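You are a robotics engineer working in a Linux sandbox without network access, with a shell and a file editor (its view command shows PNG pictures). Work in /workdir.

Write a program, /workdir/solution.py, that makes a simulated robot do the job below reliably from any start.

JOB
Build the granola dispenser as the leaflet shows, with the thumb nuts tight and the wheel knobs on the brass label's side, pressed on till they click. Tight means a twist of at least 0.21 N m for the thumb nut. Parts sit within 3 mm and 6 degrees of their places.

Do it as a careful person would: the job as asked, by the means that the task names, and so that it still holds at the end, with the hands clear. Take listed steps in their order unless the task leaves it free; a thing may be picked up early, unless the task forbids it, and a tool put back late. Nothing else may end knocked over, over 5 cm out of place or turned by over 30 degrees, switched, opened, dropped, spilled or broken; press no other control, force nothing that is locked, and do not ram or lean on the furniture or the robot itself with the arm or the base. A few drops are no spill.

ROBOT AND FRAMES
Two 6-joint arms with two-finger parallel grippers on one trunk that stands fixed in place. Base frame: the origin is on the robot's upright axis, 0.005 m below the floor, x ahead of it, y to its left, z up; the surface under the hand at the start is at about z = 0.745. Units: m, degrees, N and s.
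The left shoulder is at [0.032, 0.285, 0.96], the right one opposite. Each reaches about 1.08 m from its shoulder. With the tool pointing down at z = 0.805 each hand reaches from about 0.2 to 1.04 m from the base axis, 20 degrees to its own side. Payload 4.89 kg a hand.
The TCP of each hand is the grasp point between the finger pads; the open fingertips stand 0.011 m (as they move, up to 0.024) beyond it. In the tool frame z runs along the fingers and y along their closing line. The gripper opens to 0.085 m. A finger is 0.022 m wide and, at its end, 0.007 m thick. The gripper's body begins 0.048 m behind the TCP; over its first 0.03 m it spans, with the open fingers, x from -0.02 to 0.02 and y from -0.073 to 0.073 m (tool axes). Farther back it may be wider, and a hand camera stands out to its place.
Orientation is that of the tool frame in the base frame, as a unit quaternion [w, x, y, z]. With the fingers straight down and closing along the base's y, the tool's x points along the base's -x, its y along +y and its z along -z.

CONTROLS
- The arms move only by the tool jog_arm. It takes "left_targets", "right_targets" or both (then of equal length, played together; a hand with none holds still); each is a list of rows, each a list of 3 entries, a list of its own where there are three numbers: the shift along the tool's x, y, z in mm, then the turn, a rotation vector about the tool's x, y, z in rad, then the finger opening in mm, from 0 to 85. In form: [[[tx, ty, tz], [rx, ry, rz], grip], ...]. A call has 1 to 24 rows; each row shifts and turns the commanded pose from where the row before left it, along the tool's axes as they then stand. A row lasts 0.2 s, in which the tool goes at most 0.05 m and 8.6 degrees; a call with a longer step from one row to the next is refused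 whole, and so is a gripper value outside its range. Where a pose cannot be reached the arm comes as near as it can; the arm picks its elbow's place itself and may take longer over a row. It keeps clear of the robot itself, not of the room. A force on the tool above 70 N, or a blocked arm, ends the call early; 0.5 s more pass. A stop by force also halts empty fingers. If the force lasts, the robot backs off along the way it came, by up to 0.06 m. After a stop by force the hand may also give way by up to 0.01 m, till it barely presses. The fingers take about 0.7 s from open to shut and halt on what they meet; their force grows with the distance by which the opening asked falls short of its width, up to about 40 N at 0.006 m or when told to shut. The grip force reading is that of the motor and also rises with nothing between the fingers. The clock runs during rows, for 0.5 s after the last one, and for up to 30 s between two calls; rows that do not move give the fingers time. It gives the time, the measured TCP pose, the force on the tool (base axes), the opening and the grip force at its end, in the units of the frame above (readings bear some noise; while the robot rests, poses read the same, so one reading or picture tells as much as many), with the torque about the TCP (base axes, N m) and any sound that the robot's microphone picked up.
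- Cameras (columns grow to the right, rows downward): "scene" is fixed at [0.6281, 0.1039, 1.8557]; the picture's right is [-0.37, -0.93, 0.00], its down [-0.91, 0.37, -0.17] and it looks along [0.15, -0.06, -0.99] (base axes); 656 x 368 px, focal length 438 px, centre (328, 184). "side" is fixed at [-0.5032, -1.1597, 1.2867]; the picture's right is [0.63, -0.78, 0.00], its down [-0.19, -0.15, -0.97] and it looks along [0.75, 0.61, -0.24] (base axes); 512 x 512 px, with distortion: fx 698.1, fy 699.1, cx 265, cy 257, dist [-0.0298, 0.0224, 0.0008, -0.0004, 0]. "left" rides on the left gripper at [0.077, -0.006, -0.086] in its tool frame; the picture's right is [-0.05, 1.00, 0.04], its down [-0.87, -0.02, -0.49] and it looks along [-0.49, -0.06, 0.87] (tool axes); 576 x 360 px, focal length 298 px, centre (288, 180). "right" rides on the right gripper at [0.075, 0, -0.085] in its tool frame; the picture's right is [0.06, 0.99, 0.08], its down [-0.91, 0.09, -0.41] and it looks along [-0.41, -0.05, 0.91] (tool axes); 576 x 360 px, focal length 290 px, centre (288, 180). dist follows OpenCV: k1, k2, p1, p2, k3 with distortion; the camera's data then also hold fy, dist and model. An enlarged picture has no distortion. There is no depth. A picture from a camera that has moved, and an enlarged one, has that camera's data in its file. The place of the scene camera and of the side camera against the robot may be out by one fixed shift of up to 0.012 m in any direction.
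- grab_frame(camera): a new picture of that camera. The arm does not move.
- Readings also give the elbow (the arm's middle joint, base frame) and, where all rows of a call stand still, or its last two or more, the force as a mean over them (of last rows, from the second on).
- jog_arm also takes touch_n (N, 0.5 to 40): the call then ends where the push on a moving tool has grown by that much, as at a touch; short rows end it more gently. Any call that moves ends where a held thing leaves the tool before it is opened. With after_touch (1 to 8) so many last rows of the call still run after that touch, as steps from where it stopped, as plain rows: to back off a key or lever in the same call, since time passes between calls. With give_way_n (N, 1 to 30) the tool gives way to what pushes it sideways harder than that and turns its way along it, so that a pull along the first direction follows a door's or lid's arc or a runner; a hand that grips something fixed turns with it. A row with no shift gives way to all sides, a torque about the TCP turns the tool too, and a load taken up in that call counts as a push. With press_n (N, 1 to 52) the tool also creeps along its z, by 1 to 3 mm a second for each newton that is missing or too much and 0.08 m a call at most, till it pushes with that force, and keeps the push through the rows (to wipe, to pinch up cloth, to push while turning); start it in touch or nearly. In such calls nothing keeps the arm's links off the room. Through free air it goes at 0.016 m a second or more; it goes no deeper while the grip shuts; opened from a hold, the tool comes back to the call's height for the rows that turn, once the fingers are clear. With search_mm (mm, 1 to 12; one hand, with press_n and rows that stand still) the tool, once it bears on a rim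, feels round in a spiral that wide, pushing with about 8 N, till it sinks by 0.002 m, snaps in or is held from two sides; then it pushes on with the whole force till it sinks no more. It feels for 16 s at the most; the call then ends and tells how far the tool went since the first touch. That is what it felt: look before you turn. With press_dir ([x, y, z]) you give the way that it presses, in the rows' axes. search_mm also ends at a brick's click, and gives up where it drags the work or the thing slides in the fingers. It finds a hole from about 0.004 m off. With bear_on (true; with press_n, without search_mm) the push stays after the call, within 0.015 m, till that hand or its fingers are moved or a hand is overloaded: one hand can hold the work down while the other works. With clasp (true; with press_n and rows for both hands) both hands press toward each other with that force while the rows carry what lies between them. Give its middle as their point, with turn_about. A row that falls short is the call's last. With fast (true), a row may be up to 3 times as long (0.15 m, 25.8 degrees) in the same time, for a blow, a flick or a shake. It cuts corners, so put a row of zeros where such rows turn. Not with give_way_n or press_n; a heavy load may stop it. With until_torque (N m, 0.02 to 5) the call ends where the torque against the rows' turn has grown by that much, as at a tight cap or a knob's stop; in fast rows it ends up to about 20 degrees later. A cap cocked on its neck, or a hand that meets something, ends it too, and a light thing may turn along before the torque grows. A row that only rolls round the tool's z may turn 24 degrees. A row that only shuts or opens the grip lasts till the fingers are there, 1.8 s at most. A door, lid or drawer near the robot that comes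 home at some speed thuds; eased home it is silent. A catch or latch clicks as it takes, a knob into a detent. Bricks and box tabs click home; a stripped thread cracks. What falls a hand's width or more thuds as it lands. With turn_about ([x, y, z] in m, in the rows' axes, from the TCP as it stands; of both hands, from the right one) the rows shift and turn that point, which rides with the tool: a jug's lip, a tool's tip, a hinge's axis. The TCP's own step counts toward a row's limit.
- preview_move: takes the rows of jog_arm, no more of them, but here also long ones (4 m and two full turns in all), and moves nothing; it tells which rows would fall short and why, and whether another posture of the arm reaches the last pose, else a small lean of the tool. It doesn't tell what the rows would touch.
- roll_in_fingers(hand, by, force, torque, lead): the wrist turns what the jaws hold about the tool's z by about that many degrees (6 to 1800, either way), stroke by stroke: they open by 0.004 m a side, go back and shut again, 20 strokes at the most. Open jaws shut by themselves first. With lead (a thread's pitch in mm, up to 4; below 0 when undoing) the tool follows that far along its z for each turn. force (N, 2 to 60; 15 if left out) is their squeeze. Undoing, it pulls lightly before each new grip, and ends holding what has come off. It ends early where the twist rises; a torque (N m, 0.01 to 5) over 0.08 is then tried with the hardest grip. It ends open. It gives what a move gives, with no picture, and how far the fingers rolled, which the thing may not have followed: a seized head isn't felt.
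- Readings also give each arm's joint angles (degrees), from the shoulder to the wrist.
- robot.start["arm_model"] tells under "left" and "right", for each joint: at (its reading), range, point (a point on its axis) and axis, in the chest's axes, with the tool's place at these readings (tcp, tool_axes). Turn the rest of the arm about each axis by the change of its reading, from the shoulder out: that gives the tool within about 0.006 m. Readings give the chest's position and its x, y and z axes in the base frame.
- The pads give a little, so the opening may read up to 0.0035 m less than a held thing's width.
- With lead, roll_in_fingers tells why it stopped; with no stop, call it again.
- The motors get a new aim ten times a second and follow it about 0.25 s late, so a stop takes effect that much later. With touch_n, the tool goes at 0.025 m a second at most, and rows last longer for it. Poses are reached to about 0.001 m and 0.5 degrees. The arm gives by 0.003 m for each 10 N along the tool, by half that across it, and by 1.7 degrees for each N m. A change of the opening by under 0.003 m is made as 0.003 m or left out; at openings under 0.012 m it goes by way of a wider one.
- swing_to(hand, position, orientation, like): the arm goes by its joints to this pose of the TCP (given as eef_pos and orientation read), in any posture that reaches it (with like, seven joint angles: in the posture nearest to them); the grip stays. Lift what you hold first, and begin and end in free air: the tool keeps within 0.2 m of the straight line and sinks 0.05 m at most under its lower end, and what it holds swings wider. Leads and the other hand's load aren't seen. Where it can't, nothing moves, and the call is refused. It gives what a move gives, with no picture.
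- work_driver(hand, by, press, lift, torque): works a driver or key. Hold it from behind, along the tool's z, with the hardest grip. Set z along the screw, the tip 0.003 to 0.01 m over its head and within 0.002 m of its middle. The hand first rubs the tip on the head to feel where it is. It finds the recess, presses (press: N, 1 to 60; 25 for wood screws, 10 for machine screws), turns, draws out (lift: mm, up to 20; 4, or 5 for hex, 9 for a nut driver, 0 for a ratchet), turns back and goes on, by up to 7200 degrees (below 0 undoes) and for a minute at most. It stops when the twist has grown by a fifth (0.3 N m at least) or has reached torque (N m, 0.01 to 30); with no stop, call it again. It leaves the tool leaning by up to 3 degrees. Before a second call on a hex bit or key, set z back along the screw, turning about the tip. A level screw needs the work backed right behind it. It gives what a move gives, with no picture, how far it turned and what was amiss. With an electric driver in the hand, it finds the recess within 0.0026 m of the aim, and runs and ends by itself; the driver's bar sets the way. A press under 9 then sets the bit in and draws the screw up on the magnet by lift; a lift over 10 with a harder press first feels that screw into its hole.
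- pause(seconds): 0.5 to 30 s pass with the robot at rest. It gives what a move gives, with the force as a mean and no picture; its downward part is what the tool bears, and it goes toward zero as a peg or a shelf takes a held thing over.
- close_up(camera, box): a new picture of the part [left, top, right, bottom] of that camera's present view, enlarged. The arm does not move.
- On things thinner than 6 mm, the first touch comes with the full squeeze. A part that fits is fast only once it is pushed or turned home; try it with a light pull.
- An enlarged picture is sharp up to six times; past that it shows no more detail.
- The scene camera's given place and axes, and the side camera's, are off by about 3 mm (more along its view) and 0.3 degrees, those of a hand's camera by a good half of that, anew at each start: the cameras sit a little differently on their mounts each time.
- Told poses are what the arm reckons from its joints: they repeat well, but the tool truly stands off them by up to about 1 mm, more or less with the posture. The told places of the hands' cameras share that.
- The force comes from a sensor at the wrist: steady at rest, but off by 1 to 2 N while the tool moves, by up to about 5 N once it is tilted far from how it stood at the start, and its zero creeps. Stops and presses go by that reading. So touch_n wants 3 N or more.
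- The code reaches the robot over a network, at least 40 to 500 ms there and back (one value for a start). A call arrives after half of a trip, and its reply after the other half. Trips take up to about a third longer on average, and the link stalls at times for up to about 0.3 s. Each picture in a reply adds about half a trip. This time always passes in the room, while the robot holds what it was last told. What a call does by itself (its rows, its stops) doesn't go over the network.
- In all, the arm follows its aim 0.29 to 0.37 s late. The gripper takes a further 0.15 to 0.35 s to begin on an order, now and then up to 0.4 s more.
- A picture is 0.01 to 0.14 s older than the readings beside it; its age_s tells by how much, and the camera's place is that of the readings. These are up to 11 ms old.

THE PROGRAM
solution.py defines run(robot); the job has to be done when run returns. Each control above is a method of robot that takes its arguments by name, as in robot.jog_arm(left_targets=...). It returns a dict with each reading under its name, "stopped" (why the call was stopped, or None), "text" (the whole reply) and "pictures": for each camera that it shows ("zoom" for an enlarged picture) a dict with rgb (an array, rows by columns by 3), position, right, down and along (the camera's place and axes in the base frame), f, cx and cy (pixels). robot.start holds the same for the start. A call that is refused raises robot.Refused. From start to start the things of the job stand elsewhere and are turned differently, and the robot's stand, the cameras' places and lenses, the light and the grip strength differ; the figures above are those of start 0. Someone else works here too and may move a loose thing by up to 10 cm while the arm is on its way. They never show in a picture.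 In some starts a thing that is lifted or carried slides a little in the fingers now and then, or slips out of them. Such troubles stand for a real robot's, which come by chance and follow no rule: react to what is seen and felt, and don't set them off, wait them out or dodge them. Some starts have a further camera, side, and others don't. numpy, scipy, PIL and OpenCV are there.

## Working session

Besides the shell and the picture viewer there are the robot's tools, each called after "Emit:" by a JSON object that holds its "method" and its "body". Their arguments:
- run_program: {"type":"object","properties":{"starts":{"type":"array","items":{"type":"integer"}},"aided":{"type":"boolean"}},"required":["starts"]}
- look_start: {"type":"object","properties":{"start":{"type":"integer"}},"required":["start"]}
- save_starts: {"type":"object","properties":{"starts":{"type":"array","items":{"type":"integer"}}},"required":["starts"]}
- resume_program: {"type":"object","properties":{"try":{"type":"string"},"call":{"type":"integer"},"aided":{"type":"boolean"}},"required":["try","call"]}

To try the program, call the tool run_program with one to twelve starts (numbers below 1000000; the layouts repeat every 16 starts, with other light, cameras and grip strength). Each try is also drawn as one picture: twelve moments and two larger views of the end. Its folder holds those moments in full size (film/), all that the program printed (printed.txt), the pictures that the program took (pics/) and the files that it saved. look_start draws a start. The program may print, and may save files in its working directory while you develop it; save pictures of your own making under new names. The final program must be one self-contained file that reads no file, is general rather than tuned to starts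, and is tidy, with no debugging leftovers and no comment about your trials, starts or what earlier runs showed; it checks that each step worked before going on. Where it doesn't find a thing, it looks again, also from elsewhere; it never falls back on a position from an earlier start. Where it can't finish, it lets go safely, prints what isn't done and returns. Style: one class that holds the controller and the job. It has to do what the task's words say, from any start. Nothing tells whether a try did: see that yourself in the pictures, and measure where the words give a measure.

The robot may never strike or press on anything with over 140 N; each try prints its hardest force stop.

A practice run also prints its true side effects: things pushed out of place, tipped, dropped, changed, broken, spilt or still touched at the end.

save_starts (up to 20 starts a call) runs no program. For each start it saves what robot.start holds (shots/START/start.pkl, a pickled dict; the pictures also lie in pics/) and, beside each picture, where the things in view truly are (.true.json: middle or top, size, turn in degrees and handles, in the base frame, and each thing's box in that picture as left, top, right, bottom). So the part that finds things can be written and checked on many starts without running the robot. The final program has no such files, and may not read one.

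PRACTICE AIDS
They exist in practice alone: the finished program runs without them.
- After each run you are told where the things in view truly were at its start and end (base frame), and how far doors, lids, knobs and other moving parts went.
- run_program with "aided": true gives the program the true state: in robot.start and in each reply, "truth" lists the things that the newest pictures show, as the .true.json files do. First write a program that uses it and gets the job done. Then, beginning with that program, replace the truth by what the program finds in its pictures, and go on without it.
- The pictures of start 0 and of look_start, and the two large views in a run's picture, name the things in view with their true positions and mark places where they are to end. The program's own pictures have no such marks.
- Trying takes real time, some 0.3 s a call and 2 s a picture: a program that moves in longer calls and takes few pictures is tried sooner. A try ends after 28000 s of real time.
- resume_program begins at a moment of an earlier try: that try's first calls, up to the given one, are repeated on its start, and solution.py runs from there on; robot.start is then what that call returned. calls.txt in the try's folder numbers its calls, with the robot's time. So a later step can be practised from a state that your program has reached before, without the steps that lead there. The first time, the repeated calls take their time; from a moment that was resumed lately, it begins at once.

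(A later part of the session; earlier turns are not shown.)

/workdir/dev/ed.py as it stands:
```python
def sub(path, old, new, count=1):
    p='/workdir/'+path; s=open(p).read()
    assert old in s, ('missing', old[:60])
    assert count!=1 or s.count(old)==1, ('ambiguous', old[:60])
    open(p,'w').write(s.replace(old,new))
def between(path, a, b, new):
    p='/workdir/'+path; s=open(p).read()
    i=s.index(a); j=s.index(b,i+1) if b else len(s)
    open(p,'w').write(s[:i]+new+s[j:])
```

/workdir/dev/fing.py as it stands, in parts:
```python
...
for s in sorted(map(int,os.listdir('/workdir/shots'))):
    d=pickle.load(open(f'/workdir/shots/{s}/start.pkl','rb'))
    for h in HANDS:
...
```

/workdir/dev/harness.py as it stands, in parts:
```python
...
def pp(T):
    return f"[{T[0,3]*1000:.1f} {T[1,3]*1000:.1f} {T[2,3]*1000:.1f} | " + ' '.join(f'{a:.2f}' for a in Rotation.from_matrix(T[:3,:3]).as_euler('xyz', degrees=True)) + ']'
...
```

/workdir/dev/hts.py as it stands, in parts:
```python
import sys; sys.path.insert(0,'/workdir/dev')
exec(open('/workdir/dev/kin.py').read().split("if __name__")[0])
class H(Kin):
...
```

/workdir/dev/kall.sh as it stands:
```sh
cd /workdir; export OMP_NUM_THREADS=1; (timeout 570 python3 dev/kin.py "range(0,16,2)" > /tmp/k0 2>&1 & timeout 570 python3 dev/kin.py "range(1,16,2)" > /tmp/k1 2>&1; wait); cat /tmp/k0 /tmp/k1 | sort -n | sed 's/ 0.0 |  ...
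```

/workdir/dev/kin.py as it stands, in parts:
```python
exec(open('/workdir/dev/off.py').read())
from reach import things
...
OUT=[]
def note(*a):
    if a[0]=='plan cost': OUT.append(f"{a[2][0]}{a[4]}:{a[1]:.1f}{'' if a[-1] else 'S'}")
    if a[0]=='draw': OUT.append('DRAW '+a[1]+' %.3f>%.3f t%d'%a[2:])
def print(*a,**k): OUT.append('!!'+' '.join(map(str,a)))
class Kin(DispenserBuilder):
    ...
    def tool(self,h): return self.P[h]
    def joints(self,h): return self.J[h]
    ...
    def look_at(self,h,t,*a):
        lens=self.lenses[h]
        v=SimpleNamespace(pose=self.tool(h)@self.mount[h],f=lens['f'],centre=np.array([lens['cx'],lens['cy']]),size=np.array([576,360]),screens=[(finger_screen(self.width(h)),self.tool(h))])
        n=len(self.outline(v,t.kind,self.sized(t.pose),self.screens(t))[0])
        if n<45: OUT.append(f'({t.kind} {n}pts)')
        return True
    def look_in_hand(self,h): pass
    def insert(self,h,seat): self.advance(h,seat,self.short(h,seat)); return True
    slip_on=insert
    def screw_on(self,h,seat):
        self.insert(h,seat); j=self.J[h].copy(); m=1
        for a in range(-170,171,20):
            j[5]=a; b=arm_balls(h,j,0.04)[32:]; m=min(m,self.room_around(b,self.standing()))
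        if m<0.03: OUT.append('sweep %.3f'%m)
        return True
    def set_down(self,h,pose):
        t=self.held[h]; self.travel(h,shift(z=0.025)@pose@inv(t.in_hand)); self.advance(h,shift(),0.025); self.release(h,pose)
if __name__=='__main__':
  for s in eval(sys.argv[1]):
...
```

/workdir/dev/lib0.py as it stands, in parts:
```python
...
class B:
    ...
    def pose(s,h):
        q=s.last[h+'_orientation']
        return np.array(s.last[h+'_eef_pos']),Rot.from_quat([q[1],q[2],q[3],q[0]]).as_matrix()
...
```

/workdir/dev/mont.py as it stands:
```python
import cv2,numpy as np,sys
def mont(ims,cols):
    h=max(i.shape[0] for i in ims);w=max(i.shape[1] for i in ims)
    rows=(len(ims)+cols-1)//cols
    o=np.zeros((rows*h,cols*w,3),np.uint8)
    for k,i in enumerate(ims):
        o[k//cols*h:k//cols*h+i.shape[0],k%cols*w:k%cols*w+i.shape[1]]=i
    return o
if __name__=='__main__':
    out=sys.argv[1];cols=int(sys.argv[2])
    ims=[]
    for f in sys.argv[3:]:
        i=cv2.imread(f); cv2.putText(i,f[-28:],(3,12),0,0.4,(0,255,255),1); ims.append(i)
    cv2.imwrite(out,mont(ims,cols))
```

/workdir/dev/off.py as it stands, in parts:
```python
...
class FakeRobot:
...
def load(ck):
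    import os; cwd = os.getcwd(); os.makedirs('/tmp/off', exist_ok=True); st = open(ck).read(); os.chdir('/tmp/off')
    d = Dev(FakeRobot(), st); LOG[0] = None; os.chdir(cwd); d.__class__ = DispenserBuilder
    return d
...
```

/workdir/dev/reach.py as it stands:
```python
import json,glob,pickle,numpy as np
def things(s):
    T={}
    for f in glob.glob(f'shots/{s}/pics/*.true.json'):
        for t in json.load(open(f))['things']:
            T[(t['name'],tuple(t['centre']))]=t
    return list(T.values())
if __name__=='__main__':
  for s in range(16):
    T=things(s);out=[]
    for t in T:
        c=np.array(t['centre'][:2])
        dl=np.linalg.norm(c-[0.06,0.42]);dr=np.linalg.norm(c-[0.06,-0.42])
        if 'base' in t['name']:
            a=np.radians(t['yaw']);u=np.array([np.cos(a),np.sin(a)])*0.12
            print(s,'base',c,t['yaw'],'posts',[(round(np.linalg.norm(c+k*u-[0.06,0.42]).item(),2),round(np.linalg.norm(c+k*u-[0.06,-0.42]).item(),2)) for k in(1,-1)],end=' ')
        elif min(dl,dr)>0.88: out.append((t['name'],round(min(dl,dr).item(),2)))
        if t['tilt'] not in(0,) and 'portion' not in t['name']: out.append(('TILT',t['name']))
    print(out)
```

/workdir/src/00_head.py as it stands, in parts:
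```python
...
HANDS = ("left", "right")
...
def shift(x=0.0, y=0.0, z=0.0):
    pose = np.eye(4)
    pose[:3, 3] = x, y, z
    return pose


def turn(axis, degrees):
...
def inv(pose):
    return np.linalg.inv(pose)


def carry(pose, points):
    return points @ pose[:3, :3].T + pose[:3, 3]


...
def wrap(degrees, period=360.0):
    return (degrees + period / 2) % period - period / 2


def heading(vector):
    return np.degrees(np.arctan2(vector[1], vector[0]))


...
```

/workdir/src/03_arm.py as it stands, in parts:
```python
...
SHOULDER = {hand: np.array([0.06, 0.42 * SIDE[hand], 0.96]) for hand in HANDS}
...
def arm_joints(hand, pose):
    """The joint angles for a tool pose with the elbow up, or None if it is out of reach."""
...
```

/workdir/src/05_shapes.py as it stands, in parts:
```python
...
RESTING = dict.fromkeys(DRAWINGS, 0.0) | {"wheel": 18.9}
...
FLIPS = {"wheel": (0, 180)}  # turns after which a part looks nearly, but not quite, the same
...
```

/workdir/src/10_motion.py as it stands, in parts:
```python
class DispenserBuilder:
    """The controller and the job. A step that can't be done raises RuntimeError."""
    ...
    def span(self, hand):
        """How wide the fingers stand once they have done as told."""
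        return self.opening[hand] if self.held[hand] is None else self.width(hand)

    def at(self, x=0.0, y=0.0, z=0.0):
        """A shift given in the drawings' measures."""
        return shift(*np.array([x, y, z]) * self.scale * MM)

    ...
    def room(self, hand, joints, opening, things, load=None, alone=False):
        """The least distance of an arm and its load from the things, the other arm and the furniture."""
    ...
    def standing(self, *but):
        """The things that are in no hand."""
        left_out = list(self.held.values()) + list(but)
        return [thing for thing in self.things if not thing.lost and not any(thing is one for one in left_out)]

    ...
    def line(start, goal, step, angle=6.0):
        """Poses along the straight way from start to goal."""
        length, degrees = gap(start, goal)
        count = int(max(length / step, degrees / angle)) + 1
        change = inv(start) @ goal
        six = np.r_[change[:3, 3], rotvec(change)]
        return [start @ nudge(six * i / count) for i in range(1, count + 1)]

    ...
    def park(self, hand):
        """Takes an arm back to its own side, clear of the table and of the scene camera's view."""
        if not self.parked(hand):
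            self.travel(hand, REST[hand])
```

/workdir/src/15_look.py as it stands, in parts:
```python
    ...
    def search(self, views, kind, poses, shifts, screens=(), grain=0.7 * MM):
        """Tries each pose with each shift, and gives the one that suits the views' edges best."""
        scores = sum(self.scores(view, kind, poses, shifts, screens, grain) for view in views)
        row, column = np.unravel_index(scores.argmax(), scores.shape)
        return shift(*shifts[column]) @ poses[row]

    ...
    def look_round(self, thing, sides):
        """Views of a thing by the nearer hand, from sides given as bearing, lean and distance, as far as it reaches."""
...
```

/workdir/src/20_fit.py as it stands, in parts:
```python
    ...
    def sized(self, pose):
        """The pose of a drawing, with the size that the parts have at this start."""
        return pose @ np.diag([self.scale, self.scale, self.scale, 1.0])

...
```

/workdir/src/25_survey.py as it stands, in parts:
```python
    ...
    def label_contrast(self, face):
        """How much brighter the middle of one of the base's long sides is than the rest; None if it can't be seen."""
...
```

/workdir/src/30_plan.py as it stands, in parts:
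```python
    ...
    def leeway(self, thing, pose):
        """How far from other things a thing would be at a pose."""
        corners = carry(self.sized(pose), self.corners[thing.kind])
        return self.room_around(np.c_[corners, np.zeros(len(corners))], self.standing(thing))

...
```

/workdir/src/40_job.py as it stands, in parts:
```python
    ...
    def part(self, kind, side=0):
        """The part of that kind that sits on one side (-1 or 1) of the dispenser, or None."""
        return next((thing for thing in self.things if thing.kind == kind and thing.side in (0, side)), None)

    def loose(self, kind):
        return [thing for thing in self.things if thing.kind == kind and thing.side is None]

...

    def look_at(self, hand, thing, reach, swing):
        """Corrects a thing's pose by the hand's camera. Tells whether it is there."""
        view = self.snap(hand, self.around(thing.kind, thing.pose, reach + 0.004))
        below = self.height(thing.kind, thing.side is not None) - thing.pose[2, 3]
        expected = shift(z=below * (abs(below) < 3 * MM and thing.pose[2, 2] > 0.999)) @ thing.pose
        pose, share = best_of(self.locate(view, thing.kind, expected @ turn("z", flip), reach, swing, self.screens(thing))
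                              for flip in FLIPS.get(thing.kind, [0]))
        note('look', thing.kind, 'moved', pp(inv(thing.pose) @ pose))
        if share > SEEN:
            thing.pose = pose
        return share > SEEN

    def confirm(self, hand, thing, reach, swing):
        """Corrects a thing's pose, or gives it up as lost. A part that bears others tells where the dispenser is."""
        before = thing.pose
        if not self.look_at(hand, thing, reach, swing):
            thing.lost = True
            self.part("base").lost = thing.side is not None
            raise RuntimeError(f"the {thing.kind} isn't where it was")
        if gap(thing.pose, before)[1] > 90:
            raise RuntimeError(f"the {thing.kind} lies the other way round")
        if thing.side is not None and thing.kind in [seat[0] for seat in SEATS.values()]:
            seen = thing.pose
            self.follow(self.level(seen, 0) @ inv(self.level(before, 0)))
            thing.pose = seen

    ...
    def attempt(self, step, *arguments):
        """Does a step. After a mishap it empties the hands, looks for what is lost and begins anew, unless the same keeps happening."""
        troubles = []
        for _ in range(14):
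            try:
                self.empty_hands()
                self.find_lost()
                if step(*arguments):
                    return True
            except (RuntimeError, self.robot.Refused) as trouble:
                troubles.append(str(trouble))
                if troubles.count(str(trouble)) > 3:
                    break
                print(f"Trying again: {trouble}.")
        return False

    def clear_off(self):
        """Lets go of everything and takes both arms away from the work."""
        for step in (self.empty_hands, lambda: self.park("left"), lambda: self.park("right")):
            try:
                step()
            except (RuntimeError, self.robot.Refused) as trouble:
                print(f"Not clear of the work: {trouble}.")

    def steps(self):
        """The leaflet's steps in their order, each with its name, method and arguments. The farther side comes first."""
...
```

```bash
cd /workdir && cat > /tmp/t.py <<'E'
import sys; sys.path.insert(0,'/workdir/dev')
__name__='x'
exec(open('/workdir/dev/kin.py').read())
tiles=[]; LAY={}
col=dict(base=(0,0,200),bridge=(120,120,120),dish=(200,0,0),chute=(0,0,0),wheel=(0,140,255),hopper=(0,160,0),lid=(160,160,0),nut=(0,200,200),knob=(200,0,200),leaflet=(180,180,180))
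for s in range(16):
    k=Kin(s); im=np.full((240,480,3),255,np.uint8)
    LAY[s]=(k.scale,k.table,[(t.kind,t.pose) for t in k.things])
    for t in k.things:
        p=carry(k.sized(t.pose),k.corners[t.kind]); u=np.c_[240-p[:,1]*280,(1.35-p[:,0])*280].astype(np.int32)
        cv2.polylines(im,[cv2.convexHull(u)],True,col[t.kind],1)
    cv2.line(im,(240,0),(240,240),(220,220,220)); cv2.rectangle(im,(0,0),(479,239),(0,0,0)); cv2.putText(im,str(s),(3,15),0,0.5,(0,0,0))
    tiles.append(im)
    builtins.print(s,pp(k.things[-1].pose),'min gaps',np.sort([round(1000*k.leeway(t,t.pose)) for t in k.things[:-1]])[:6])
pickle.dump(LAY,open('/tmp/lay.pkl','wb'))
cv2.imwrite('/tmp/m.png',np.vstack([np.hstack(tiles[i:i+4]) for i in range(0,16,4)]))
E
python3 /tmp/t.py
```

```text
0 [1111.8 77.5 745.8 | -0.00 0.00 -12.14] min gaps [21 21 24 31 31 31]
1 [1084.9 242.5 741.1 | 0.00 0.00 9.06] min gaps [16 16 21 22 23 24]
2 [931.2 592.0 743.7 | 0.00 0.00 14.08] min gaps [18 18 25 25 31 39]
3 [1149.6 -10.0 732.8 | -0.00 0.00 -11.56] min gaps [15 15 20 20 28 29]
4 [1050.5 135.3 735.6 | -0.00 0.00 -8.78] min gaps [19 19 24 24 26 26]
5 [993.1 374.1 732.4 | -0.00 0.00 13.90] min gaps [17 17 28 29 33 34]
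6 [1009.7 390.3 750.6 | 0.00 0.00 1.73] min gaps [30 30 33 33 41 46]
7 [937.9 500.6 747.8 | -0.00 0.00 14.04] min gaps [17 17 22 22 23 24]
8 [1079.6 392.8 745.3 | -0.00 0.00 -10.93] min gaps [21 21 25 31 31 31]
9 [1017.2 666.4 730.1 | 0.00 0.00 12.81] min gaps [28 29 29 39 39 41]
10 [1016.3 365.1 734.4 | -0.00 0.00 3.25] min gaps [19 19 26 31 32 32]
11 [985.6 556.7 730.8 | 0.00 -0.00 9.21] min gaps [19 19 23 24 25 25]
12 [1076.0 213.4 730.1 | 0.00 0.00 -2.13] min gaps [ 24  24  45 100 100 100]
13 [986.1 523.8 739.2 | 0.00 0.00 10.47] min gaps [17 19 25 26 28 44]
14 [989.6 506.1 733.1 | -0.00 0.00 6.62] min gaps [17 17 22 22 38 41]
15 [1084.8 265.5 738.7 | -0.00 -0.00 -0.28] min gaps [19 19 27 28 31 31]
```

View /tmp/m.png

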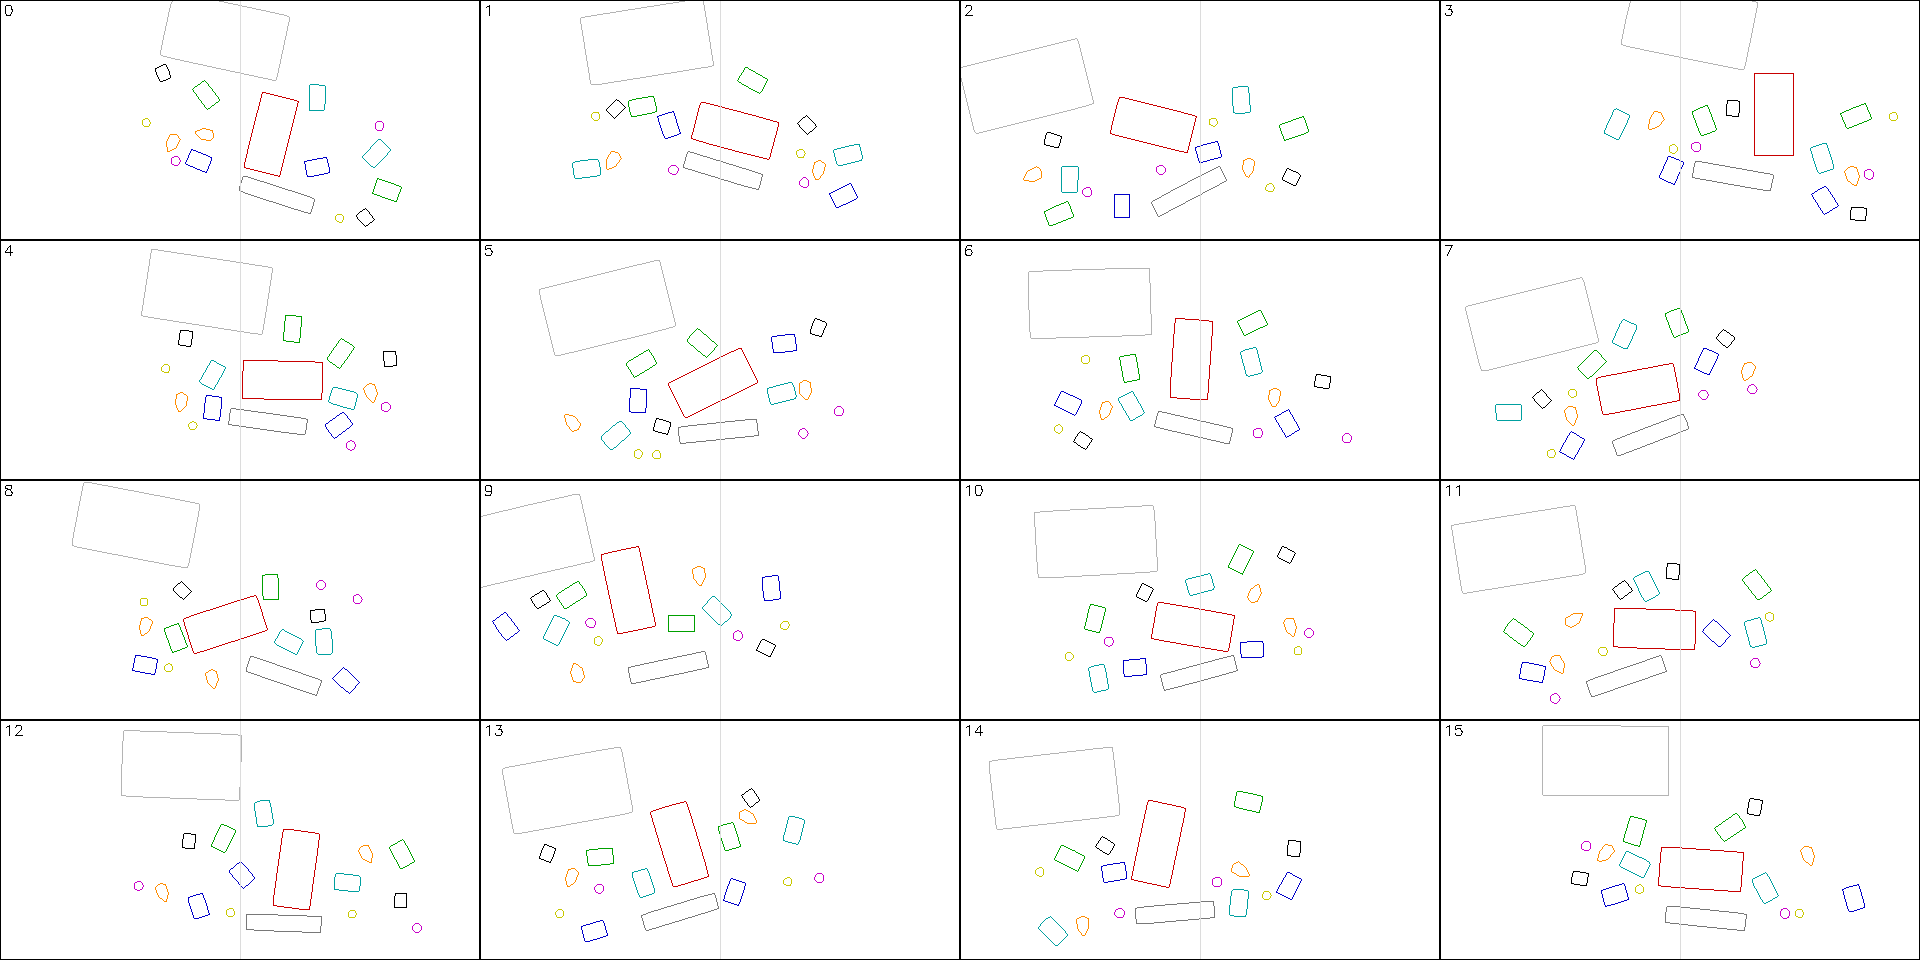

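```bash
cd /workdir && cp /tmp/lay.pkl dev/lay.pkl && python3 - <<'E'
import sys; sys.path.insert(0,'dev')
from ed import sub, between
sub('src/40_job.py','''    def look_at(self, hand, thing, reach, swing):''','''    def look_at(self, hand, thing, reach, swing, flips=(0,)):''')
sub('src/40_job.py','''                              for flip in FLIPS.get(thing.kind, [0]))
        note('look\'''','''                              for flip in flips)
        note('look\'''')
sub('src/40_job.py','''        if not self.look_at(hand, thing, reach, swing):
            thing.lost = True''','''        if not self.look_at(hand, thing, reach, swing, FLIPS.get(thing.kind, [0]) if thing.side is None else [0]):
            thing.lost = True''')
E
cat > /tmp/t.py <<'E'
exec(open('/workdir/dev/off.py').read())
LAY=pickle.load(open('dev/lay.pkl','rb'))
R={}
for s,(sc,tb,th) in LAY.items():
    L=th[-1][1]; a=heading(L[:3,0]); br=th[1][1]
    P=np.array([p[:3,3] for k,p in th[:-1]]); Q=carry(turn('z',-a),P)
    print(s,round(a),'x %.2f %.2f y %.2f %.2f'%(Q[:,0].min(),Q[:,0].max(),Q[:,1].min(),Q[:,1].max()),'base',Q[0,:2],round(wrap(heading(th[0][1][:3,0])-a)),'br',Q[1,:2],'leaf',carry(turn('z',-a),L[:3,3])[:2])
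    for k,p in th: R.setdefault(k,[]).append(min(np.linalg.norm(p[:2,3]-SHOULDER[h][:2]) for h in HANDS))
for k,v in R.items(): print(k,np.sort(v)[[0,-4,-3,-2,-1]])
E
python3 /tmp/t.py
```

```text
0 -12 x 0.63 1.04 y -0.37 0.52 base [0.87 0.07] 178 br [0.67 0.01] leaf [1.07 0.31]
1 9 x 0.57 1.03 y -0.58 0.35 base [ 0.86 -0.19] -114 br [ 0.73 -0.13] leaf [1.11 0.07]
2 14 x 0.60 0.95 y -0.54 0.40 base [ 0.92 -0.06] 62 br [ 0.66 -0.12] leaf [1.05 0.35]
3 -12 x 0.70 1.07 y -0.56 0.40 base [ 0.99 -0.14] 12 br [ 0.74 -0.04] leaf [1.13 0.22]
4 -9 x 0.65 1.05 y -0.40 0.40 base [ 0.86 -0.02] -82 br [0.71 0.01] leaf [1.02 0.29]
5 14 x 0.57 0.97 y -0.59 0.34 base [ 0.82 -0.18] -78 br [ 0.65 -0.15] leaf [1.05 0.12]
6 2 x 0.63 1.05 y -0.54 0.48 base [0.92 0.  ] 174 br [0.68 0.  ] leaf [1.02 0.36]
7 14 x 0.66 1.03 y -0.45 0.41 base [ 0.83 -0.05] -93 br [ 0.66 -0.06] leaf [1.03 0.26]
8 -11 x 0.61 1.01 y -0.25 0.51 base [0.81 0.21] -61 br [ 0.67 -0.03] leaf [0.99 0.59]
9 13 x 0.69 1.04 y -0.41 0.56 base [1.   0.11] 179 br [0.7  0.03] leaf [1.14 0.42]
10 3 x 0.66 1.06 y -0.43 0.43 base [ 0.83 -0.02] -103 br [ 0.66 -0.03] leaf [1.04 0.31]
11 9 x 0.63 1.01 y -0.45 0.44 base [ 0.82 -0.04] -101 br [0.67 0.09] leaf [1.06 0.39]
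12 -2 x 0.63 1.02 y -0.61 0.39 base [ 0.82 -0.17] -6 br [ 0.63 -0.13] leaf [1.07 0.25]
13 10 x 0.67 1.03 y -0.49 0.45 base [ 0.92 -0.02] 7 br [0.68 0.02] leaf [1.06 0.34]
14 7 x 0.65 1.03 y -0.44 0.48 base [0.92 0.04] 161 br [0.67 0.01] leaf [1.04 0.39]
15 0 x 0.64 1.04 y -0.62 0.36 base [ 0.82 -0.07] -94 br [ 0.64 -0.09] leaf [1.08 0.27]
base [0.79 0.89 0.9  0.9  0.95]
bridge [0.62 0.73 0.73 0.74 0.79]
dish [0.54 0.88 0.92 0.93 0.94]
chute [0.51 1.03 1.04 1.04 1.06]
wheel [0.56 0.91 0.93 1.   1.02]
hopper [0.53 1.03 1.04 1.05 1.08]
lid [0.55 0.97 0.98 1.01 1.01]
nut [0.51 0.86 0.88 0.93 0.94]
knob [0.51 0.84 0.85 0.86 0.92]
leaflet [0.88 1.04 1.04 1.11 1.16]
```

```bash
cd /workdir && cat > dev/syn.py <<'E'
"""kinematic run of the whole job on random layouts"""
import sys; sys.path.insert(0,'/workdir/dev')
MAIN=__name__=='__main__'; __name__='x'
exec(open('/workdir/dev/kin.py').read())
LAY=pickle.load(open('/workdir/dev/lay.pkl','rb'))
FAR=dict(dish=0.97,chute=1.08,wheel=1.03,hopper=1.09,lid=1.03,nut=0.96,knob=0.96)
class Syn(Kin):
    def __init__(self,seed):
        s=seed%16; rng=np.random.default_rng(seed); U=rng.uniform
        st=pickle.load(open(f'/workdir/shots/{s}/start.pkl','rb')); r=FakeRobot(); r.start=st; r.Refused=KeyboardInterrupt
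        self.P={}; self.J={}; self.W={h:0.085 for h in HANDS}; self.state=st
        for h in HANDS: self.P[h]=DispenserBuilder.tool(self,h); self.J[h]=DispenserBuilder.joints(self,h)
        DispenserBuilder.__init__(self,r); self.rows=0; self.want=0
        self.scale,self.table,th=LAY[s]; self.scale=U(0.935,1.0)
        mk=lambda k,p: SimpleNamespace(kind=k,pose=p,side=0 if k=='base' else None,lost=False,in_hand=None,hold=None)
        a=heading(th[-1][1][:3,0]); F=turn('z',a); Q=carry(inv(F),np.array([p[:3,3] for k,p in th[:-1]]))
        cx,cy=(Q[:,0].min()+Q[:,0].max())/2,(Q[:,1].min()+Q[:,1].max())/2
        while True:
            self.things=[mk('leaflet',th[-1][1])]
            for k in ['base','bridge']+[k for k in FAR for _ in (0,1)]:
                for _ in range(300):
                    if k=='base':
                        yaw=rng.choice([0,180,-90,-90,90])+U(-28,28); x=cx+(U(0.0,0.13) if abs(wrap(yaw+90))>45 else U(-0.03,0.06)); y=cy+U(-0.08,0.08)
                    elif k=='bridge': yaw=90+U(-20,20); x=cx+U(-0.2,-0.08); y=cy+U(-0.15,0.15)
                    else:
                        yaw=U(0,360); x=cx+U(-0.21,0.21); y=cy+U(0,0.5)*(1 if len(self.things)%2 else -1)
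                        if k=='wheel' and rng.random()<0.6: yaw=-90+rng.normal()*25
                    t=mk(k,F@shift(x,y,self.table)@turn('z',yaw)@self.at(z=RESTING[k]))
                    if min(np.linalg.norm(t.pose[:2,3]-SHOULDER[h][:2]) for h in HANDS)>FAR.get(k,0.97): continue
                    fp=lambda t: carry(self.sized(t.pose),self.corners[t.kind])[:,:2]
                    if all(cdist(fp(t),fp(o)).min()>0.015 for o in self.things) and self.leeway(t,t.pose)>0.015: self.things.append(t); break
                else: break
            else: break
        self.things=self.things[1:]+self.things[:1]
        self.bounds=ConvexHull(np.concatenate([carry(self.sized(t.pose),self.corners[t.kind]) for t in self.things[:-1]])[:,:2]).equations
    def find_lost(self):
        if any(t.lost for t in self.things):
            for t in self.things: t.lost=False
            for h in HANDS: self.park(h)
    def jog(self,h,poses,still=0,**o):
        worst=1
        for p in poses:
            j=arm_joints(h,p)
            if j is not None and self.check: worst=min(worst,self.room(h,j,self.span(h),self.standing()))
        if worst<0: OUT.append('HIT%.0f@%s'%(worst*1000,'/'.join(sys._getframe(i).f_code.co_name for i in (3,2,1))))
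        return Kin.jog(self,h,poses,still,**o)
    check=True
    def squeeze(self,side):
        self.check=False
        try: super().squeeze(side)
        finally: self.check=True
    def draw_near(self):
        self.check=False
        try: return super().draw_near()
        finally: self.check=True
    def snap(self,h,points=None): return SimpleNamespace(image=np.ones((9,9,3),np.float32),f=1,centre=np.zeros(2),pose=np.eye(4))
    def draw(self,path):
        col=dict(base=(0,0,200),bridge=(120,120,120),dish=(200,0,0),chute=(0,0,0),wheel=(0,140,255),hopper=(0,160,0),lid=(160,160,0),nut=(0,200,200),knob=(200,0,200),leaflet=(180,180,180))
        im=np.full((400,800,3),255,np.uint8); px=lambda p: np.c_[400-p[:,1]*460,(1.33-p[:,0])*460].astype(np.int32)
        for t in self.things: cv2.polylines(im,[cv2.convexHull(px(carry(self.sized(t.pose),self.corners[t.kind])))],True,col[t.kind],1)
        cv2.polylines(im,[px(carry(self.part('base').pose,np.array([[-.04,-.07,0],[.04,-.07,0]])))],False,(0,200,255),3)
        cv2.line(im,(400,0),(400,400),(220,220,220)); cv2.imwrite(path,im)
    def go(self,until=None):
        for h in HANDS: self.park(h)
        if len(self.look_round(self.loose('bridge')[0],((0,5,0.38),(0,-15,0.24),(0,40,0.26))))<3: OUT.append('FEWVIEWS')
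        if all([self.label_contrast(f) is None for f in (np.eye(4),turn('z',180))]): OUT.append('NOLABEL')
        for st in self.steps():
            if st[0]==until: return
            if not st[0].startswith(('sec','mak')): OUT.append('|'+st[0].replace('first ','')[:2])
            if not self.attempt(*st[1:]): OUT.append('FAIL '+st[0]); return False
        self.clear_off(); return True
if MAIN:
  for s in eval(sys.argv[1]):
    k=Syn(s); t0=time.time(); OUT.clear()
    try: ok=k.go()
    except Exception as e:
        import traceback; ok=False; OUT.append('CRASH '+traceback.format_exc()[-300:].replace('\n',' '))
    if not ok: k.draw(f'/tmp/syn_{s}.png')
    builtins.print(s,'ok' if ok else 'BAD',' '.join(OUT).replace(' 0.0 | 0.00 0.00','').replace('Trying again: ',''),'t',round(time.time()-t0),flush=True)
E
cat > dev/sall.sh <<'E'
cd /workdir; export OMP_NUM_THREADS=1
python3 dev/syn.py "list($1)[0::2]" > /tmp/s0 2>&1 & python3 dev/syn.py "list($1)[1::2]" > /tmp/s1 2>&1; wait
cat /tmp/s0 /tmp/s1 | sort -n > /tmp/sall; echo "$(grep -c ' ok ' /tmp/sall) of $(wc -l < /tmp/sall)"
E
bash dev/sall.sh "range(0,24)"; cut -c1-330 /tmp/sall
```

```text
0 of 24
0 BAD |di r0:0.4 HIT-0@advance/slide/jog l20:5.7 |br r0:1.6 !!the bridge doesn't go in. r0:1.6 !!the bridge doesn't go in. r0:1.6 !!the bridge doesn't go in. r0:1.6 FAIL bridge t 13
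1 BAD |di r-20:1.1 r-20:1.6 |br r-10:0.8 !!the bridge doesn't go in. r-10:2.0 !!the bridge doesn't go in. r-10:2.0 !!the bridge doesn't go in. r-10:2.0 FAIL bridge t 12
2 BAD |di l0:0.5 HIT-0@advance/slide/jog l-30:14.2S l0:0.6 HIT-0@advance/slide/jog |br l0:0.4 !!the bridge doesn't go in. l0:1.6 !!the bridge doesn't go in. l0:1.6 !!the bridge doesn't go in. l0:1.6 FAIL bridge t 15
3 BAD |di r-10:0.3 r0:0.2 HIT-0@advance/slide/jog |br r0:0.3 !!the bridge doesn't go in. r0:1.5 !!the bridge doesn't go in. r0:1.5 !!the bridge doesn't go in. r0:1.5 FAIL bridge t 11
4 BAD |di r-20:1.2 r-20:1.6 |br r0:0.8 !!the bridge doesn't go in. r0:2.0 !!the bridge doesn't go in. r0:2.0 !!the bridge doesn't go in. r0:2.0 FAIL bridge t 14
5 BAD |di r-10:0.3 l10:1.6 |br l0:0.5 !!the bridge doesn't go in. r-10:1.6 !!the bridge doesn't go in. r-10:1.6 !!the bridge doesn't go in. r-10:1.6 FAIL bridge t 13
6 BAD |di l0:2.1 HIT-0@advance/slide/jog r-20:4.3 |br r-20:1.3 !!the bridge doesn't go in. l0:1.9 !!the bridge doesn't go in. l0:1.9 !!the bridge doesn't go in. l0:1.9 FAIL bridge t 12
7 BAD |di l0:0.6 HIT-0@advance/slide/jog r-10:3.7S l10:1.7 |br l0:0.5 !!the bridge doesn't go in. l0:1.7 !!the bridge doesn't go in. l0:1.7 !!the bridge doesn't go in. l0:1.7 FAIL bridge t 13
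8 BAD |di r45:6.2 HIT-1@back_off/slide/jog l0:12.9S r10:11.0 |br l-20:2.1 !!the bridge doesn't go in. l-20:2.1 !!the bridge doesn't go in. l-20:2.1 !!the bridge doesn't go in. l-20:2.1 FAIL bridge t 15
9 BAD |di l0:0.6 HIT-0@advance/slide/jog l10:1.0 |br l0:0.7 !!the bridge doesn't go in. l0:1.9 !!the bridge doesn't go in. l0:1.9 !!the bridge doesn't go in. l0:1.9 FAIL bridge t 11
10 BAD |di r-20:2.9 l-20:15.0S l-20:1.1 |br l-10:0.8 !!the bridge doesn't go in. l-10:2.0 !!the bridge doesn't go in. l-10:2.0 !!the bridge doesn't go in. l-10:2.0 FAIL bridge t 14
11 BAD |di l0:0.4 HIT-0@advance/slide/jog r-20:2.5 |br r-10:1.0 !!the bridge doesn't go in. l0:1.7 !!the bridge doesn't go in. l0:1.7 !!the bridge doesn't go in. l0:1.7 FAIL bridge t 13
12 BAD |di r-10:0.8 r30:5.3 |br r0:0.7 !!the bridge doesn't go in. r0:1.9 !!the bridge doesn't go in. r0:1.9 !!the bridge doesn't go in. r0:1.9 FAIL bridge t 13
13 BAD |di l38:4.4 r-10:4.0S l0:2.2 HIT-0@advance/slide/jog |br l-10:0.6 !!the bridge doesn't go in. l-10:1.8 !!the bridge doesn't go in. l-10:1.8 !!the bridge doesn't go in. l-10:1.8 FAIL bridge t 14
14 BAD |di l-10:0.6 r-10:3.7S l10:1.9 |br l0:0.7 !!the bridge doesn't go in. l0:1.9 !!the bridge doesn't go in. l0:1.9 !!the bridge doesn't go in. l0:1.9 FAIL bridge t 13
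15 BAD |di r0:0.8 HIT-0@advance/slide/jog l-20:4.5 |br r0:1.8 !!the bridge doesn't go in. r0:1.8 !!the bridge doesn't go in. r0:1.8 !!the bridge doesn't go in. r0:1.8 FAIL bridge t 13
16 BAD |di r-10:0.5 r-20:3.7 |br r-10:0.6 !!the bridge doesn't go in. r-10:1.8 !!the bridge doesn't go in. r-10:1.8 !!the bridge doesn't go in. r-10:1.8 FAIL bridge t 12
17 BAD |di l-20:0.8 l-20:0.9 |br l-10:0.6 !!the bridge doesn't go in. r-10:1.8 !!the bridge doesn't go in. r-10:1.8 !!the bridge doesn't go in. r-10:1.8 FAIL bridge t 13
18 BAD |di l0:0.3 HIT-0@advance/slide/jog l-20:0.8 |br l0:0.2 !!the bridge doesn't go in. l0:1.4 !!the bridge doesn't go in. l0:1.4 !!the bridge doesn't go in. l0:1.4 FAIL bridge t 14
19 BAD |di r0:0.3 HIT-0@advance/slide/jog l-20:3.7S r0:1.5 HIT-0@advance/slide/jog |br r0:0.3 !!the bridge doesn't go in. r0:1.5 !!the bridge doesn't go in. r0:1.5 !!the bridge doesn't go in. r0:1.5 FAIL bridge t 15
20 BAD |di r-10:0.5 l-30:5.7S l-20:0.7 |br r-10:1.8 !!the bridge doesn't go in. r-10:1.8 !!the bridge doesn't go in. r-10:1.8 !!the bridge doesn't go in. r-10:1.8 FAIL bridge t 14
21 BAD |di r-10:0.3 l-20:15.0S l10:0.7 |br l0:0.4 !!the bridge doesn't go in. l0:1.6 !!the bridge doesn't go in. l0:1.6 !!the bridge doesn't go in. l0:1.6 FAIL bridge t 14
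22 BAD |di r-20:2.3 l-20:14.8S r0:1.7 HIT-0@advance/slide/jog |br r-10:0.7 !!the bridge doesn't go in. r-10:1.9 !!the bridge doesn't go in. r-10:1.9 !!the bridge doesn't go in. r-10:1.9 FAIL bridge t 14
23 BAD |di l0:0.9 HIT-0@advance/slide/jog r-20:3.1 |br r-30:1.9 !!the bridge doesn't go in. l0:2.0 !!the bridge doesn't go in. l0:2.0 !!the bridge doesn't go in. l0:2.0 FAIL bridge t 14
```

```bash
cd /workdir && sed -i 's/    slip_on=insert/    slip_on=work_down=insert/' dev/kin.py && sed -i 's/if worst<0:/if worst<-0.0012:/' dev/syn.py && bash dev/sall.sh "range(0,120)"; grep BAD /tmp/sall | sed 's/^\([0-9]*\).*\(.\{200\}\)$/\1 \2/'
```

```text
Still running in the background as job /tmp/bash_jobs.1000/d78dc9187b01 (pid 10032).
```

```bash
cat /tmp/s0 /tmp/s1 | wc -l; cat /tmp/s0 /tmp/s1 | grep BAD | sed 's/^\([0-9]*\).*\(.\{200\}\)$/\1 \2/'; echo; cat /tmp/s0 /tmp/s1 | grep -o "HIT[^ ]*\|!![a-z ']*\|sweep -\|IK\|FEWV\|NOLA\|([a-z]* [0-9]*pts" | sed 's/[0-9]*pts//' | sort | uniq -c | sort -rn | head -40
```

```text
115
10 |br l-10:0.8 |dr DRAW [103.1 -24.8 -10.00] 0.121>0.042 t-10 |nu !!no arm can bring a nut to its place. !!no arm can bring a nut to its place. !!no arm can bring a nut to its place. FAIL first nut t 26
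20 S l0:1.9 |ch l-10:0.7 r0:1.7 |wh r0:0.4 l0:1.5 |kn l60:3.4 l-45:3.7 !!the left arm has no room. l-45:4.9 !!the left arm has no room. l-45:4.9 !!the left arm has no room. l-45:4.9 FAIL second knob t 33
24 10:4.0S l0:1.8 r0:4.3 |ch r-10:0.6 r-10:0.8 |wh r0:0.5 !!no arm can bring a wheel to its place. !!no arm can bring a wheel to its place. !!no arm can bring a wheel to its place. FAIL second wheel t 20
44  r-10:4.0S r0:1.9 |ch r0:0.3 r-10:0.4 |wh r0:0.7 r0:0.8 |kn !!no arm can bring a knob to its place. !!no arm can bring a knob to its place. !!no arm can bring a knob to its place. FAIL first knob t 36
62 4S l0:1.7 |kn l60:3.0 l60:3.3 |ho l0:0.5 l-38:3.0 |li l-20:3.4 !!no arm can bring a lid to its place. !!no arm can bring a lid to its place. !!no arm can bring a lid to its place. FAIL second lid t 29
114 20:1.8 |br l0:0.6 |dr DRAW [20.1 26.8 40.00] 0.151>0.059 t0 |nu !!no arm can bring a nut to its place. !!no arm can bring a nut to its place. !!no arm can bring a nut to its place. FAIL first nut t 25
13 2.2 |br l-10:0.6 |dr DRAW [87.3 4.7 30.00] 0.188>0.080 t-10 |nu !!no arm can bring a nut to its place. !!no arm can bring a nut to its place. !!no arm can bring a nut to its place. FAIL first nut t 20
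25 6 l0:3.8 r-38:15.1S |ch l0:1.4 l0:0.2 |wh l0:0.6 l0:0.8 |kn !!no arm can bring a knob to its place. !!no arm can bring a knob to its place. !!no arm can bring a knob to its place. FAIL first knob t 32
27 BAD |di l0:0.2 r-20:6.4 !!the right arm has no room. r-20:6.4 !!the right arm has no room. r-20:6.4 !!the right arm has no room. r-20:6.4 FAIL second dish t 6
35 S r0:3.0 r38:3.9S |ch r0:0.4 r0:0.4 |wh r0:0.8 r-20:1.0 |kn !!no arm can bring a knob to its place. !!no arm can bring a knob to its place. !!no arm can bring a knob to its place. FAIL first knob t 46
41 u l0:1.5 l0:1.5 |ch l-20:1.0 r-30:2.9 |wh l0:1.9 r0:2.3 |kn !!no arm can bring a knob to its place. !!no arm can bring a knob to its place. !!no arm can bring a knob to its place. FAIL first knob t 38
49 .8 |br l-20:1.4 |dr DRAW [30.7 13.4 20.00] 0.215>0.172 t-20 |nu !!no arm can bring a nut to its place. !!no arm can bring a nut to its place. !!no arm can bring a nut to its place. FAIL first nut t 31
77 7 |dr |nu l0:1.6 r0:3.7 |ch l0:1.3 r-30:2.7 |wh l0:2.1 !!no arm can bring a wheel to its place. !!no arm can bring a wheel to its place. !!no arm can bring a wheel to its place. FAIL second wheel t 17
79 u r0:1.5 r0:1.5 |ch r0:0.2 r-30:1.5 |wh r0:0.9 l0:3.2S l10:0.8 |kn l0:2.1S l0:2.0S l0:2.0S l0:2.0S l0:2.0S l0:2.0S l0:2.0S l0:2.0S l0:2.0S l0:2.0S l0:2.0S l0:2.0S l0:2.0S l0:2.0S FAIL first knob t 127
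101 BAD |di l0:0.3 r-20:14.7S l10:1.8 |br !!no arm can bring a bridge to its place. !!no arm can bring a bridge to its place. !!no arm can bring a bridge to its place. FAIL bridge t 17
105 u l0:1.7 r0:4.5 |ch l0:1.5 r-30:2.9 |wh l0:2.0 l-30:1.3 |kn !!no arm can bring a knob to its place. !!no arm can bring a knob to its place. !!no arm can bring a knob to its place. FAIL first knob t 32
107 BAD |di l-10:1.0 !!no arm can bring a dish to its place. !!no arm can bring a dish to its place. !!no arm can bring a dish to its place. FAIL second dish t 3
109  |ch l0:0.6 r-45:6.9S r-38:3.0 |wh l0:1.6 l-20:1.0 |kn l60:3.5 l45:3.9 !!the left arm has no room. l45:5.1 !!the left arm has no room. l45:5.1 !!the left arm has no room. l45:5.1 FAIL second knob t 29
111 10 |nu r0:1.9 l0:3.1 |ch l-20:0.9 l-20:1.6 |wh r20:2.1 !!no arm can bring a wheel to its place. !!no arm can bring a wheel to its place. !!no arm can bring a wheel to its place. FAIL second wheel t 18

     15 !!no arm can bring a knob to its place
     12 !!no arm can bring a nut to its place
      9 !!no arm can bring a wheel to its place
      6 !!the left arm has no room
      3 (nut 
      3 !!the right arm has no room
      3 !!no arm can bring a lid to its place
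      3 !!no arm can bring a dish to its place
      3 !!no arm can bring a bridge to its place
```

```bash
cd /workdir && sleep 60; grep -c BAD /tmp/sall; python3 - <<'E'
import cv2,numpy as np,re
S=[int(l.split()[0]) for l in open('/tmp/sall') if 'BAD' in l]; why={int(l.split()[0]):re.search('FAIL (.*) t',l)[1] for l in open('/tmp/sall') if 'BAD' in l}
T=[]
for s in S:
    im=cv2.resize(cv2.erode(cv2.imread(f'/tmp/syn_{s}.png'),np.ones((2,2))),(480,240),interpolation=cv2.INTER_AREA); cv2.putText(im,f'{s} {why[s]}',(300,15),0,0.5,(0,0,0)); cv2.rectangle(im,(0,0),(479,239),(0,0,0)); T.append(im)
while len(T)%4: T.append(T[0]*0)
cv2.imwrite('/tmp/m.png',np.vstack([np.hstack(T[i:i+4]) for i in range(0,len(T),4)]))
E
```

```text
24
```

View /tmp/m.png

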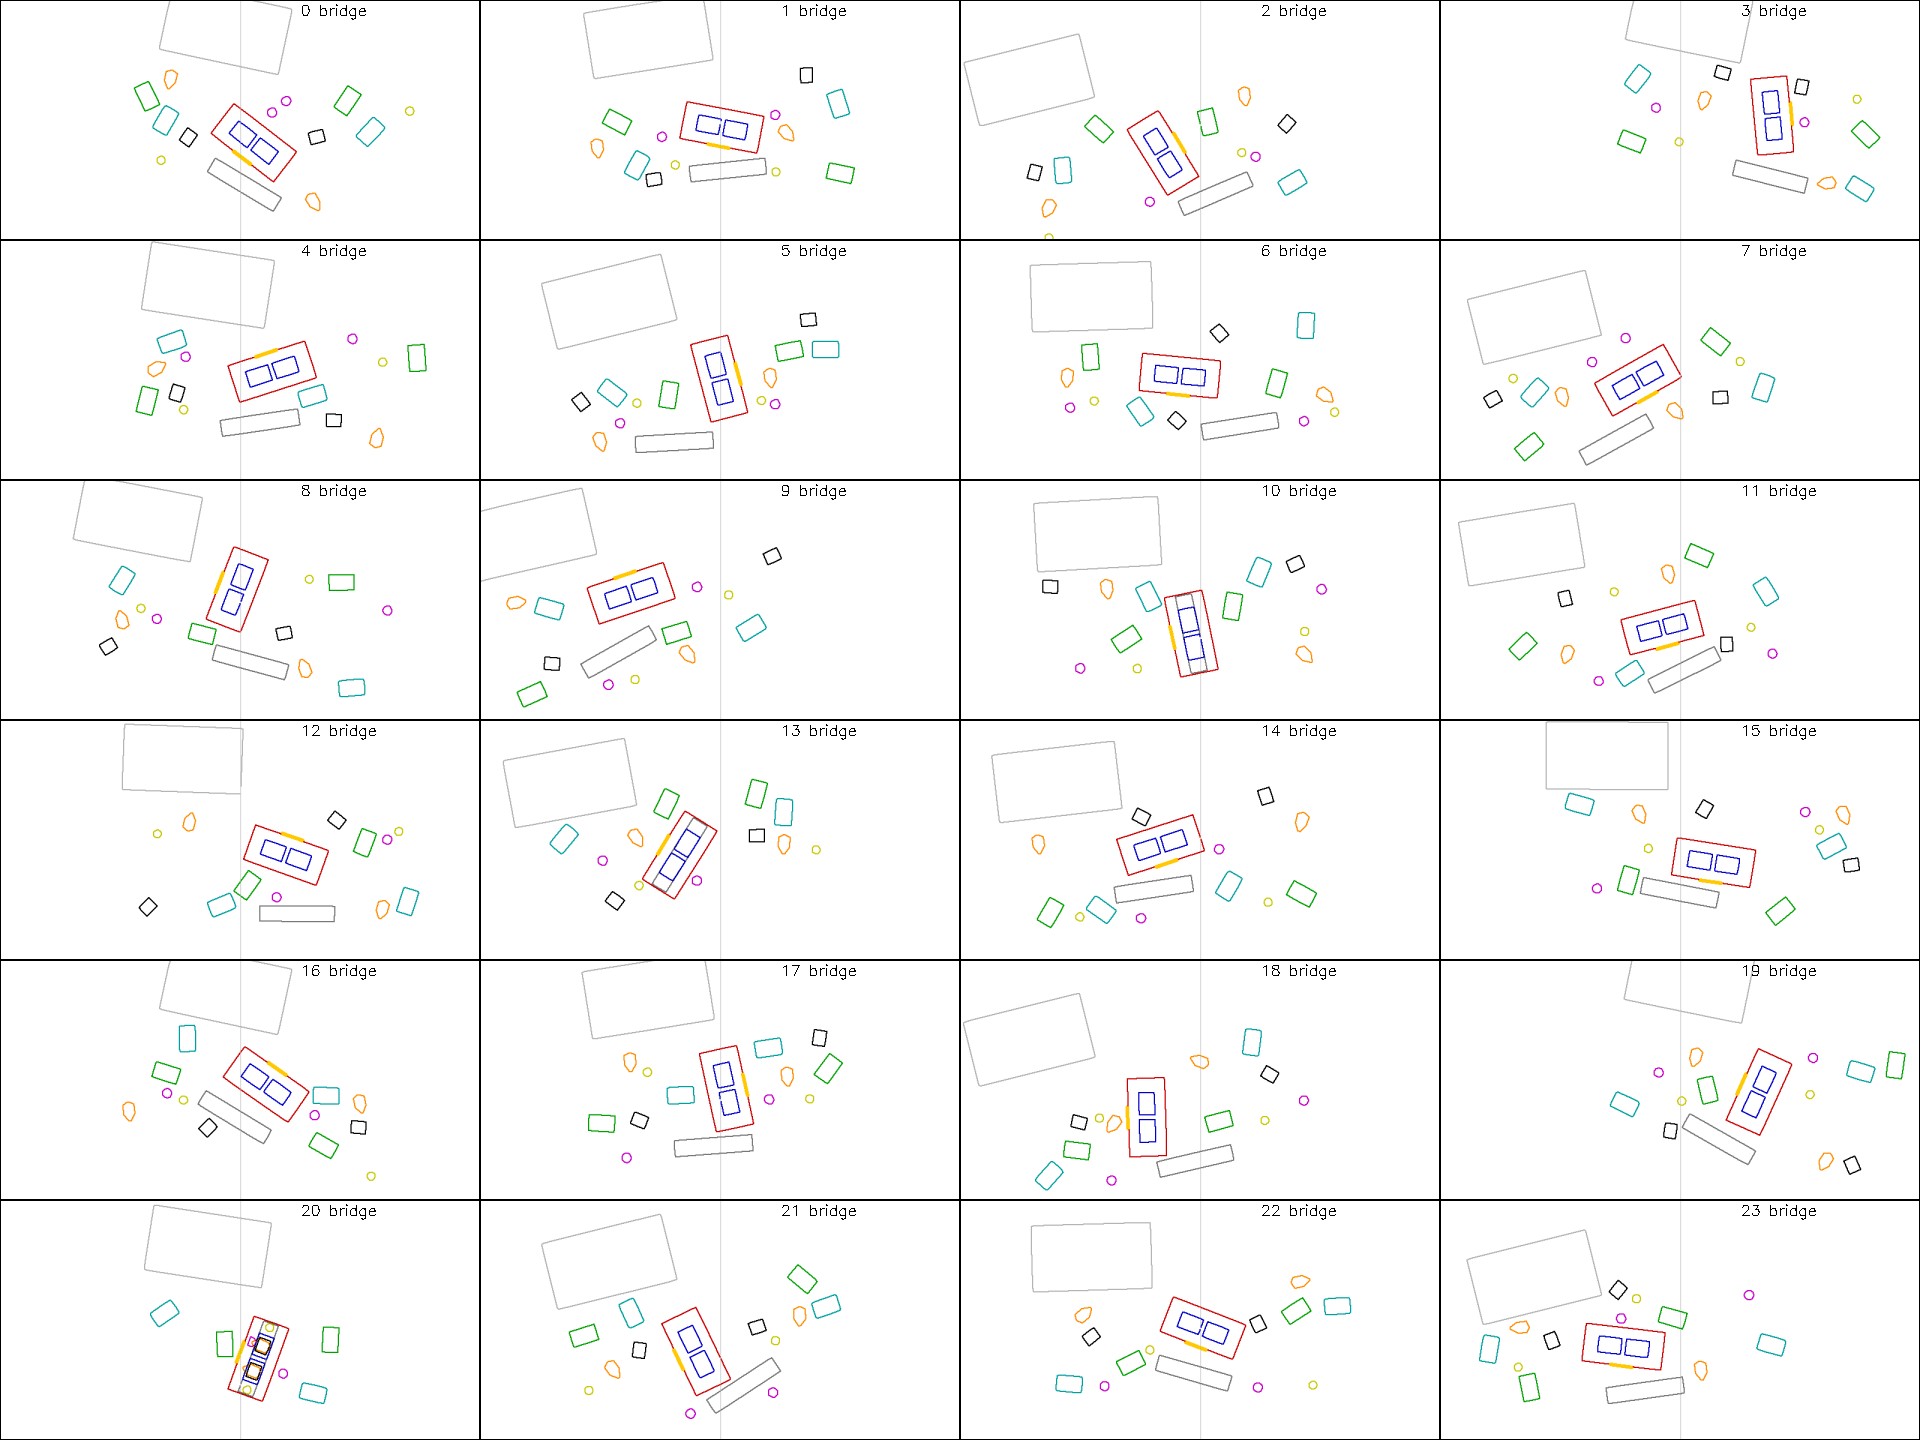

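```bash
cd /workdir && cat > dev/sm.py <<'E'
import cv2,numpy as np,re,sys
why={int(l.split()[0]):(re.search('FAIL (.*) t',l) or [0,'crash'])[1] for f in ('/tmp/s0','/tmp/s1') for l in open(f) if 'BAD' in l}
T=[]
for s in (eval(sys.argv[1]) if len(sys.argv)>1 else sorted(why)):
    im=cv2.resize(cv2.erode(cv2.imread(f'/tmp/syn_{s}.png'),np.ones((2,2))),(400,200),interpolation=cv2.INTER_AREA); cv2.putText(im,f'{s} {why.get(s)}',(240,15),0,0.5,(0,0,0)); cv2.rectangle(im,(0,0),(399,199),(0,0,0)); T.append(im)
while len(T)%4: T.append(T[0]*0)
cv2.imwrite('/tmp/m.png',np.vstack([np.hstack(T[i:i+4]) for i in range(0,len(T),4)]))
E
while pgrep -f dev/syn.py >/dev/null; do sleep 5; done; python3 dev/sm.py; grep -c BAD /tmp/sall
```

```text
20
```

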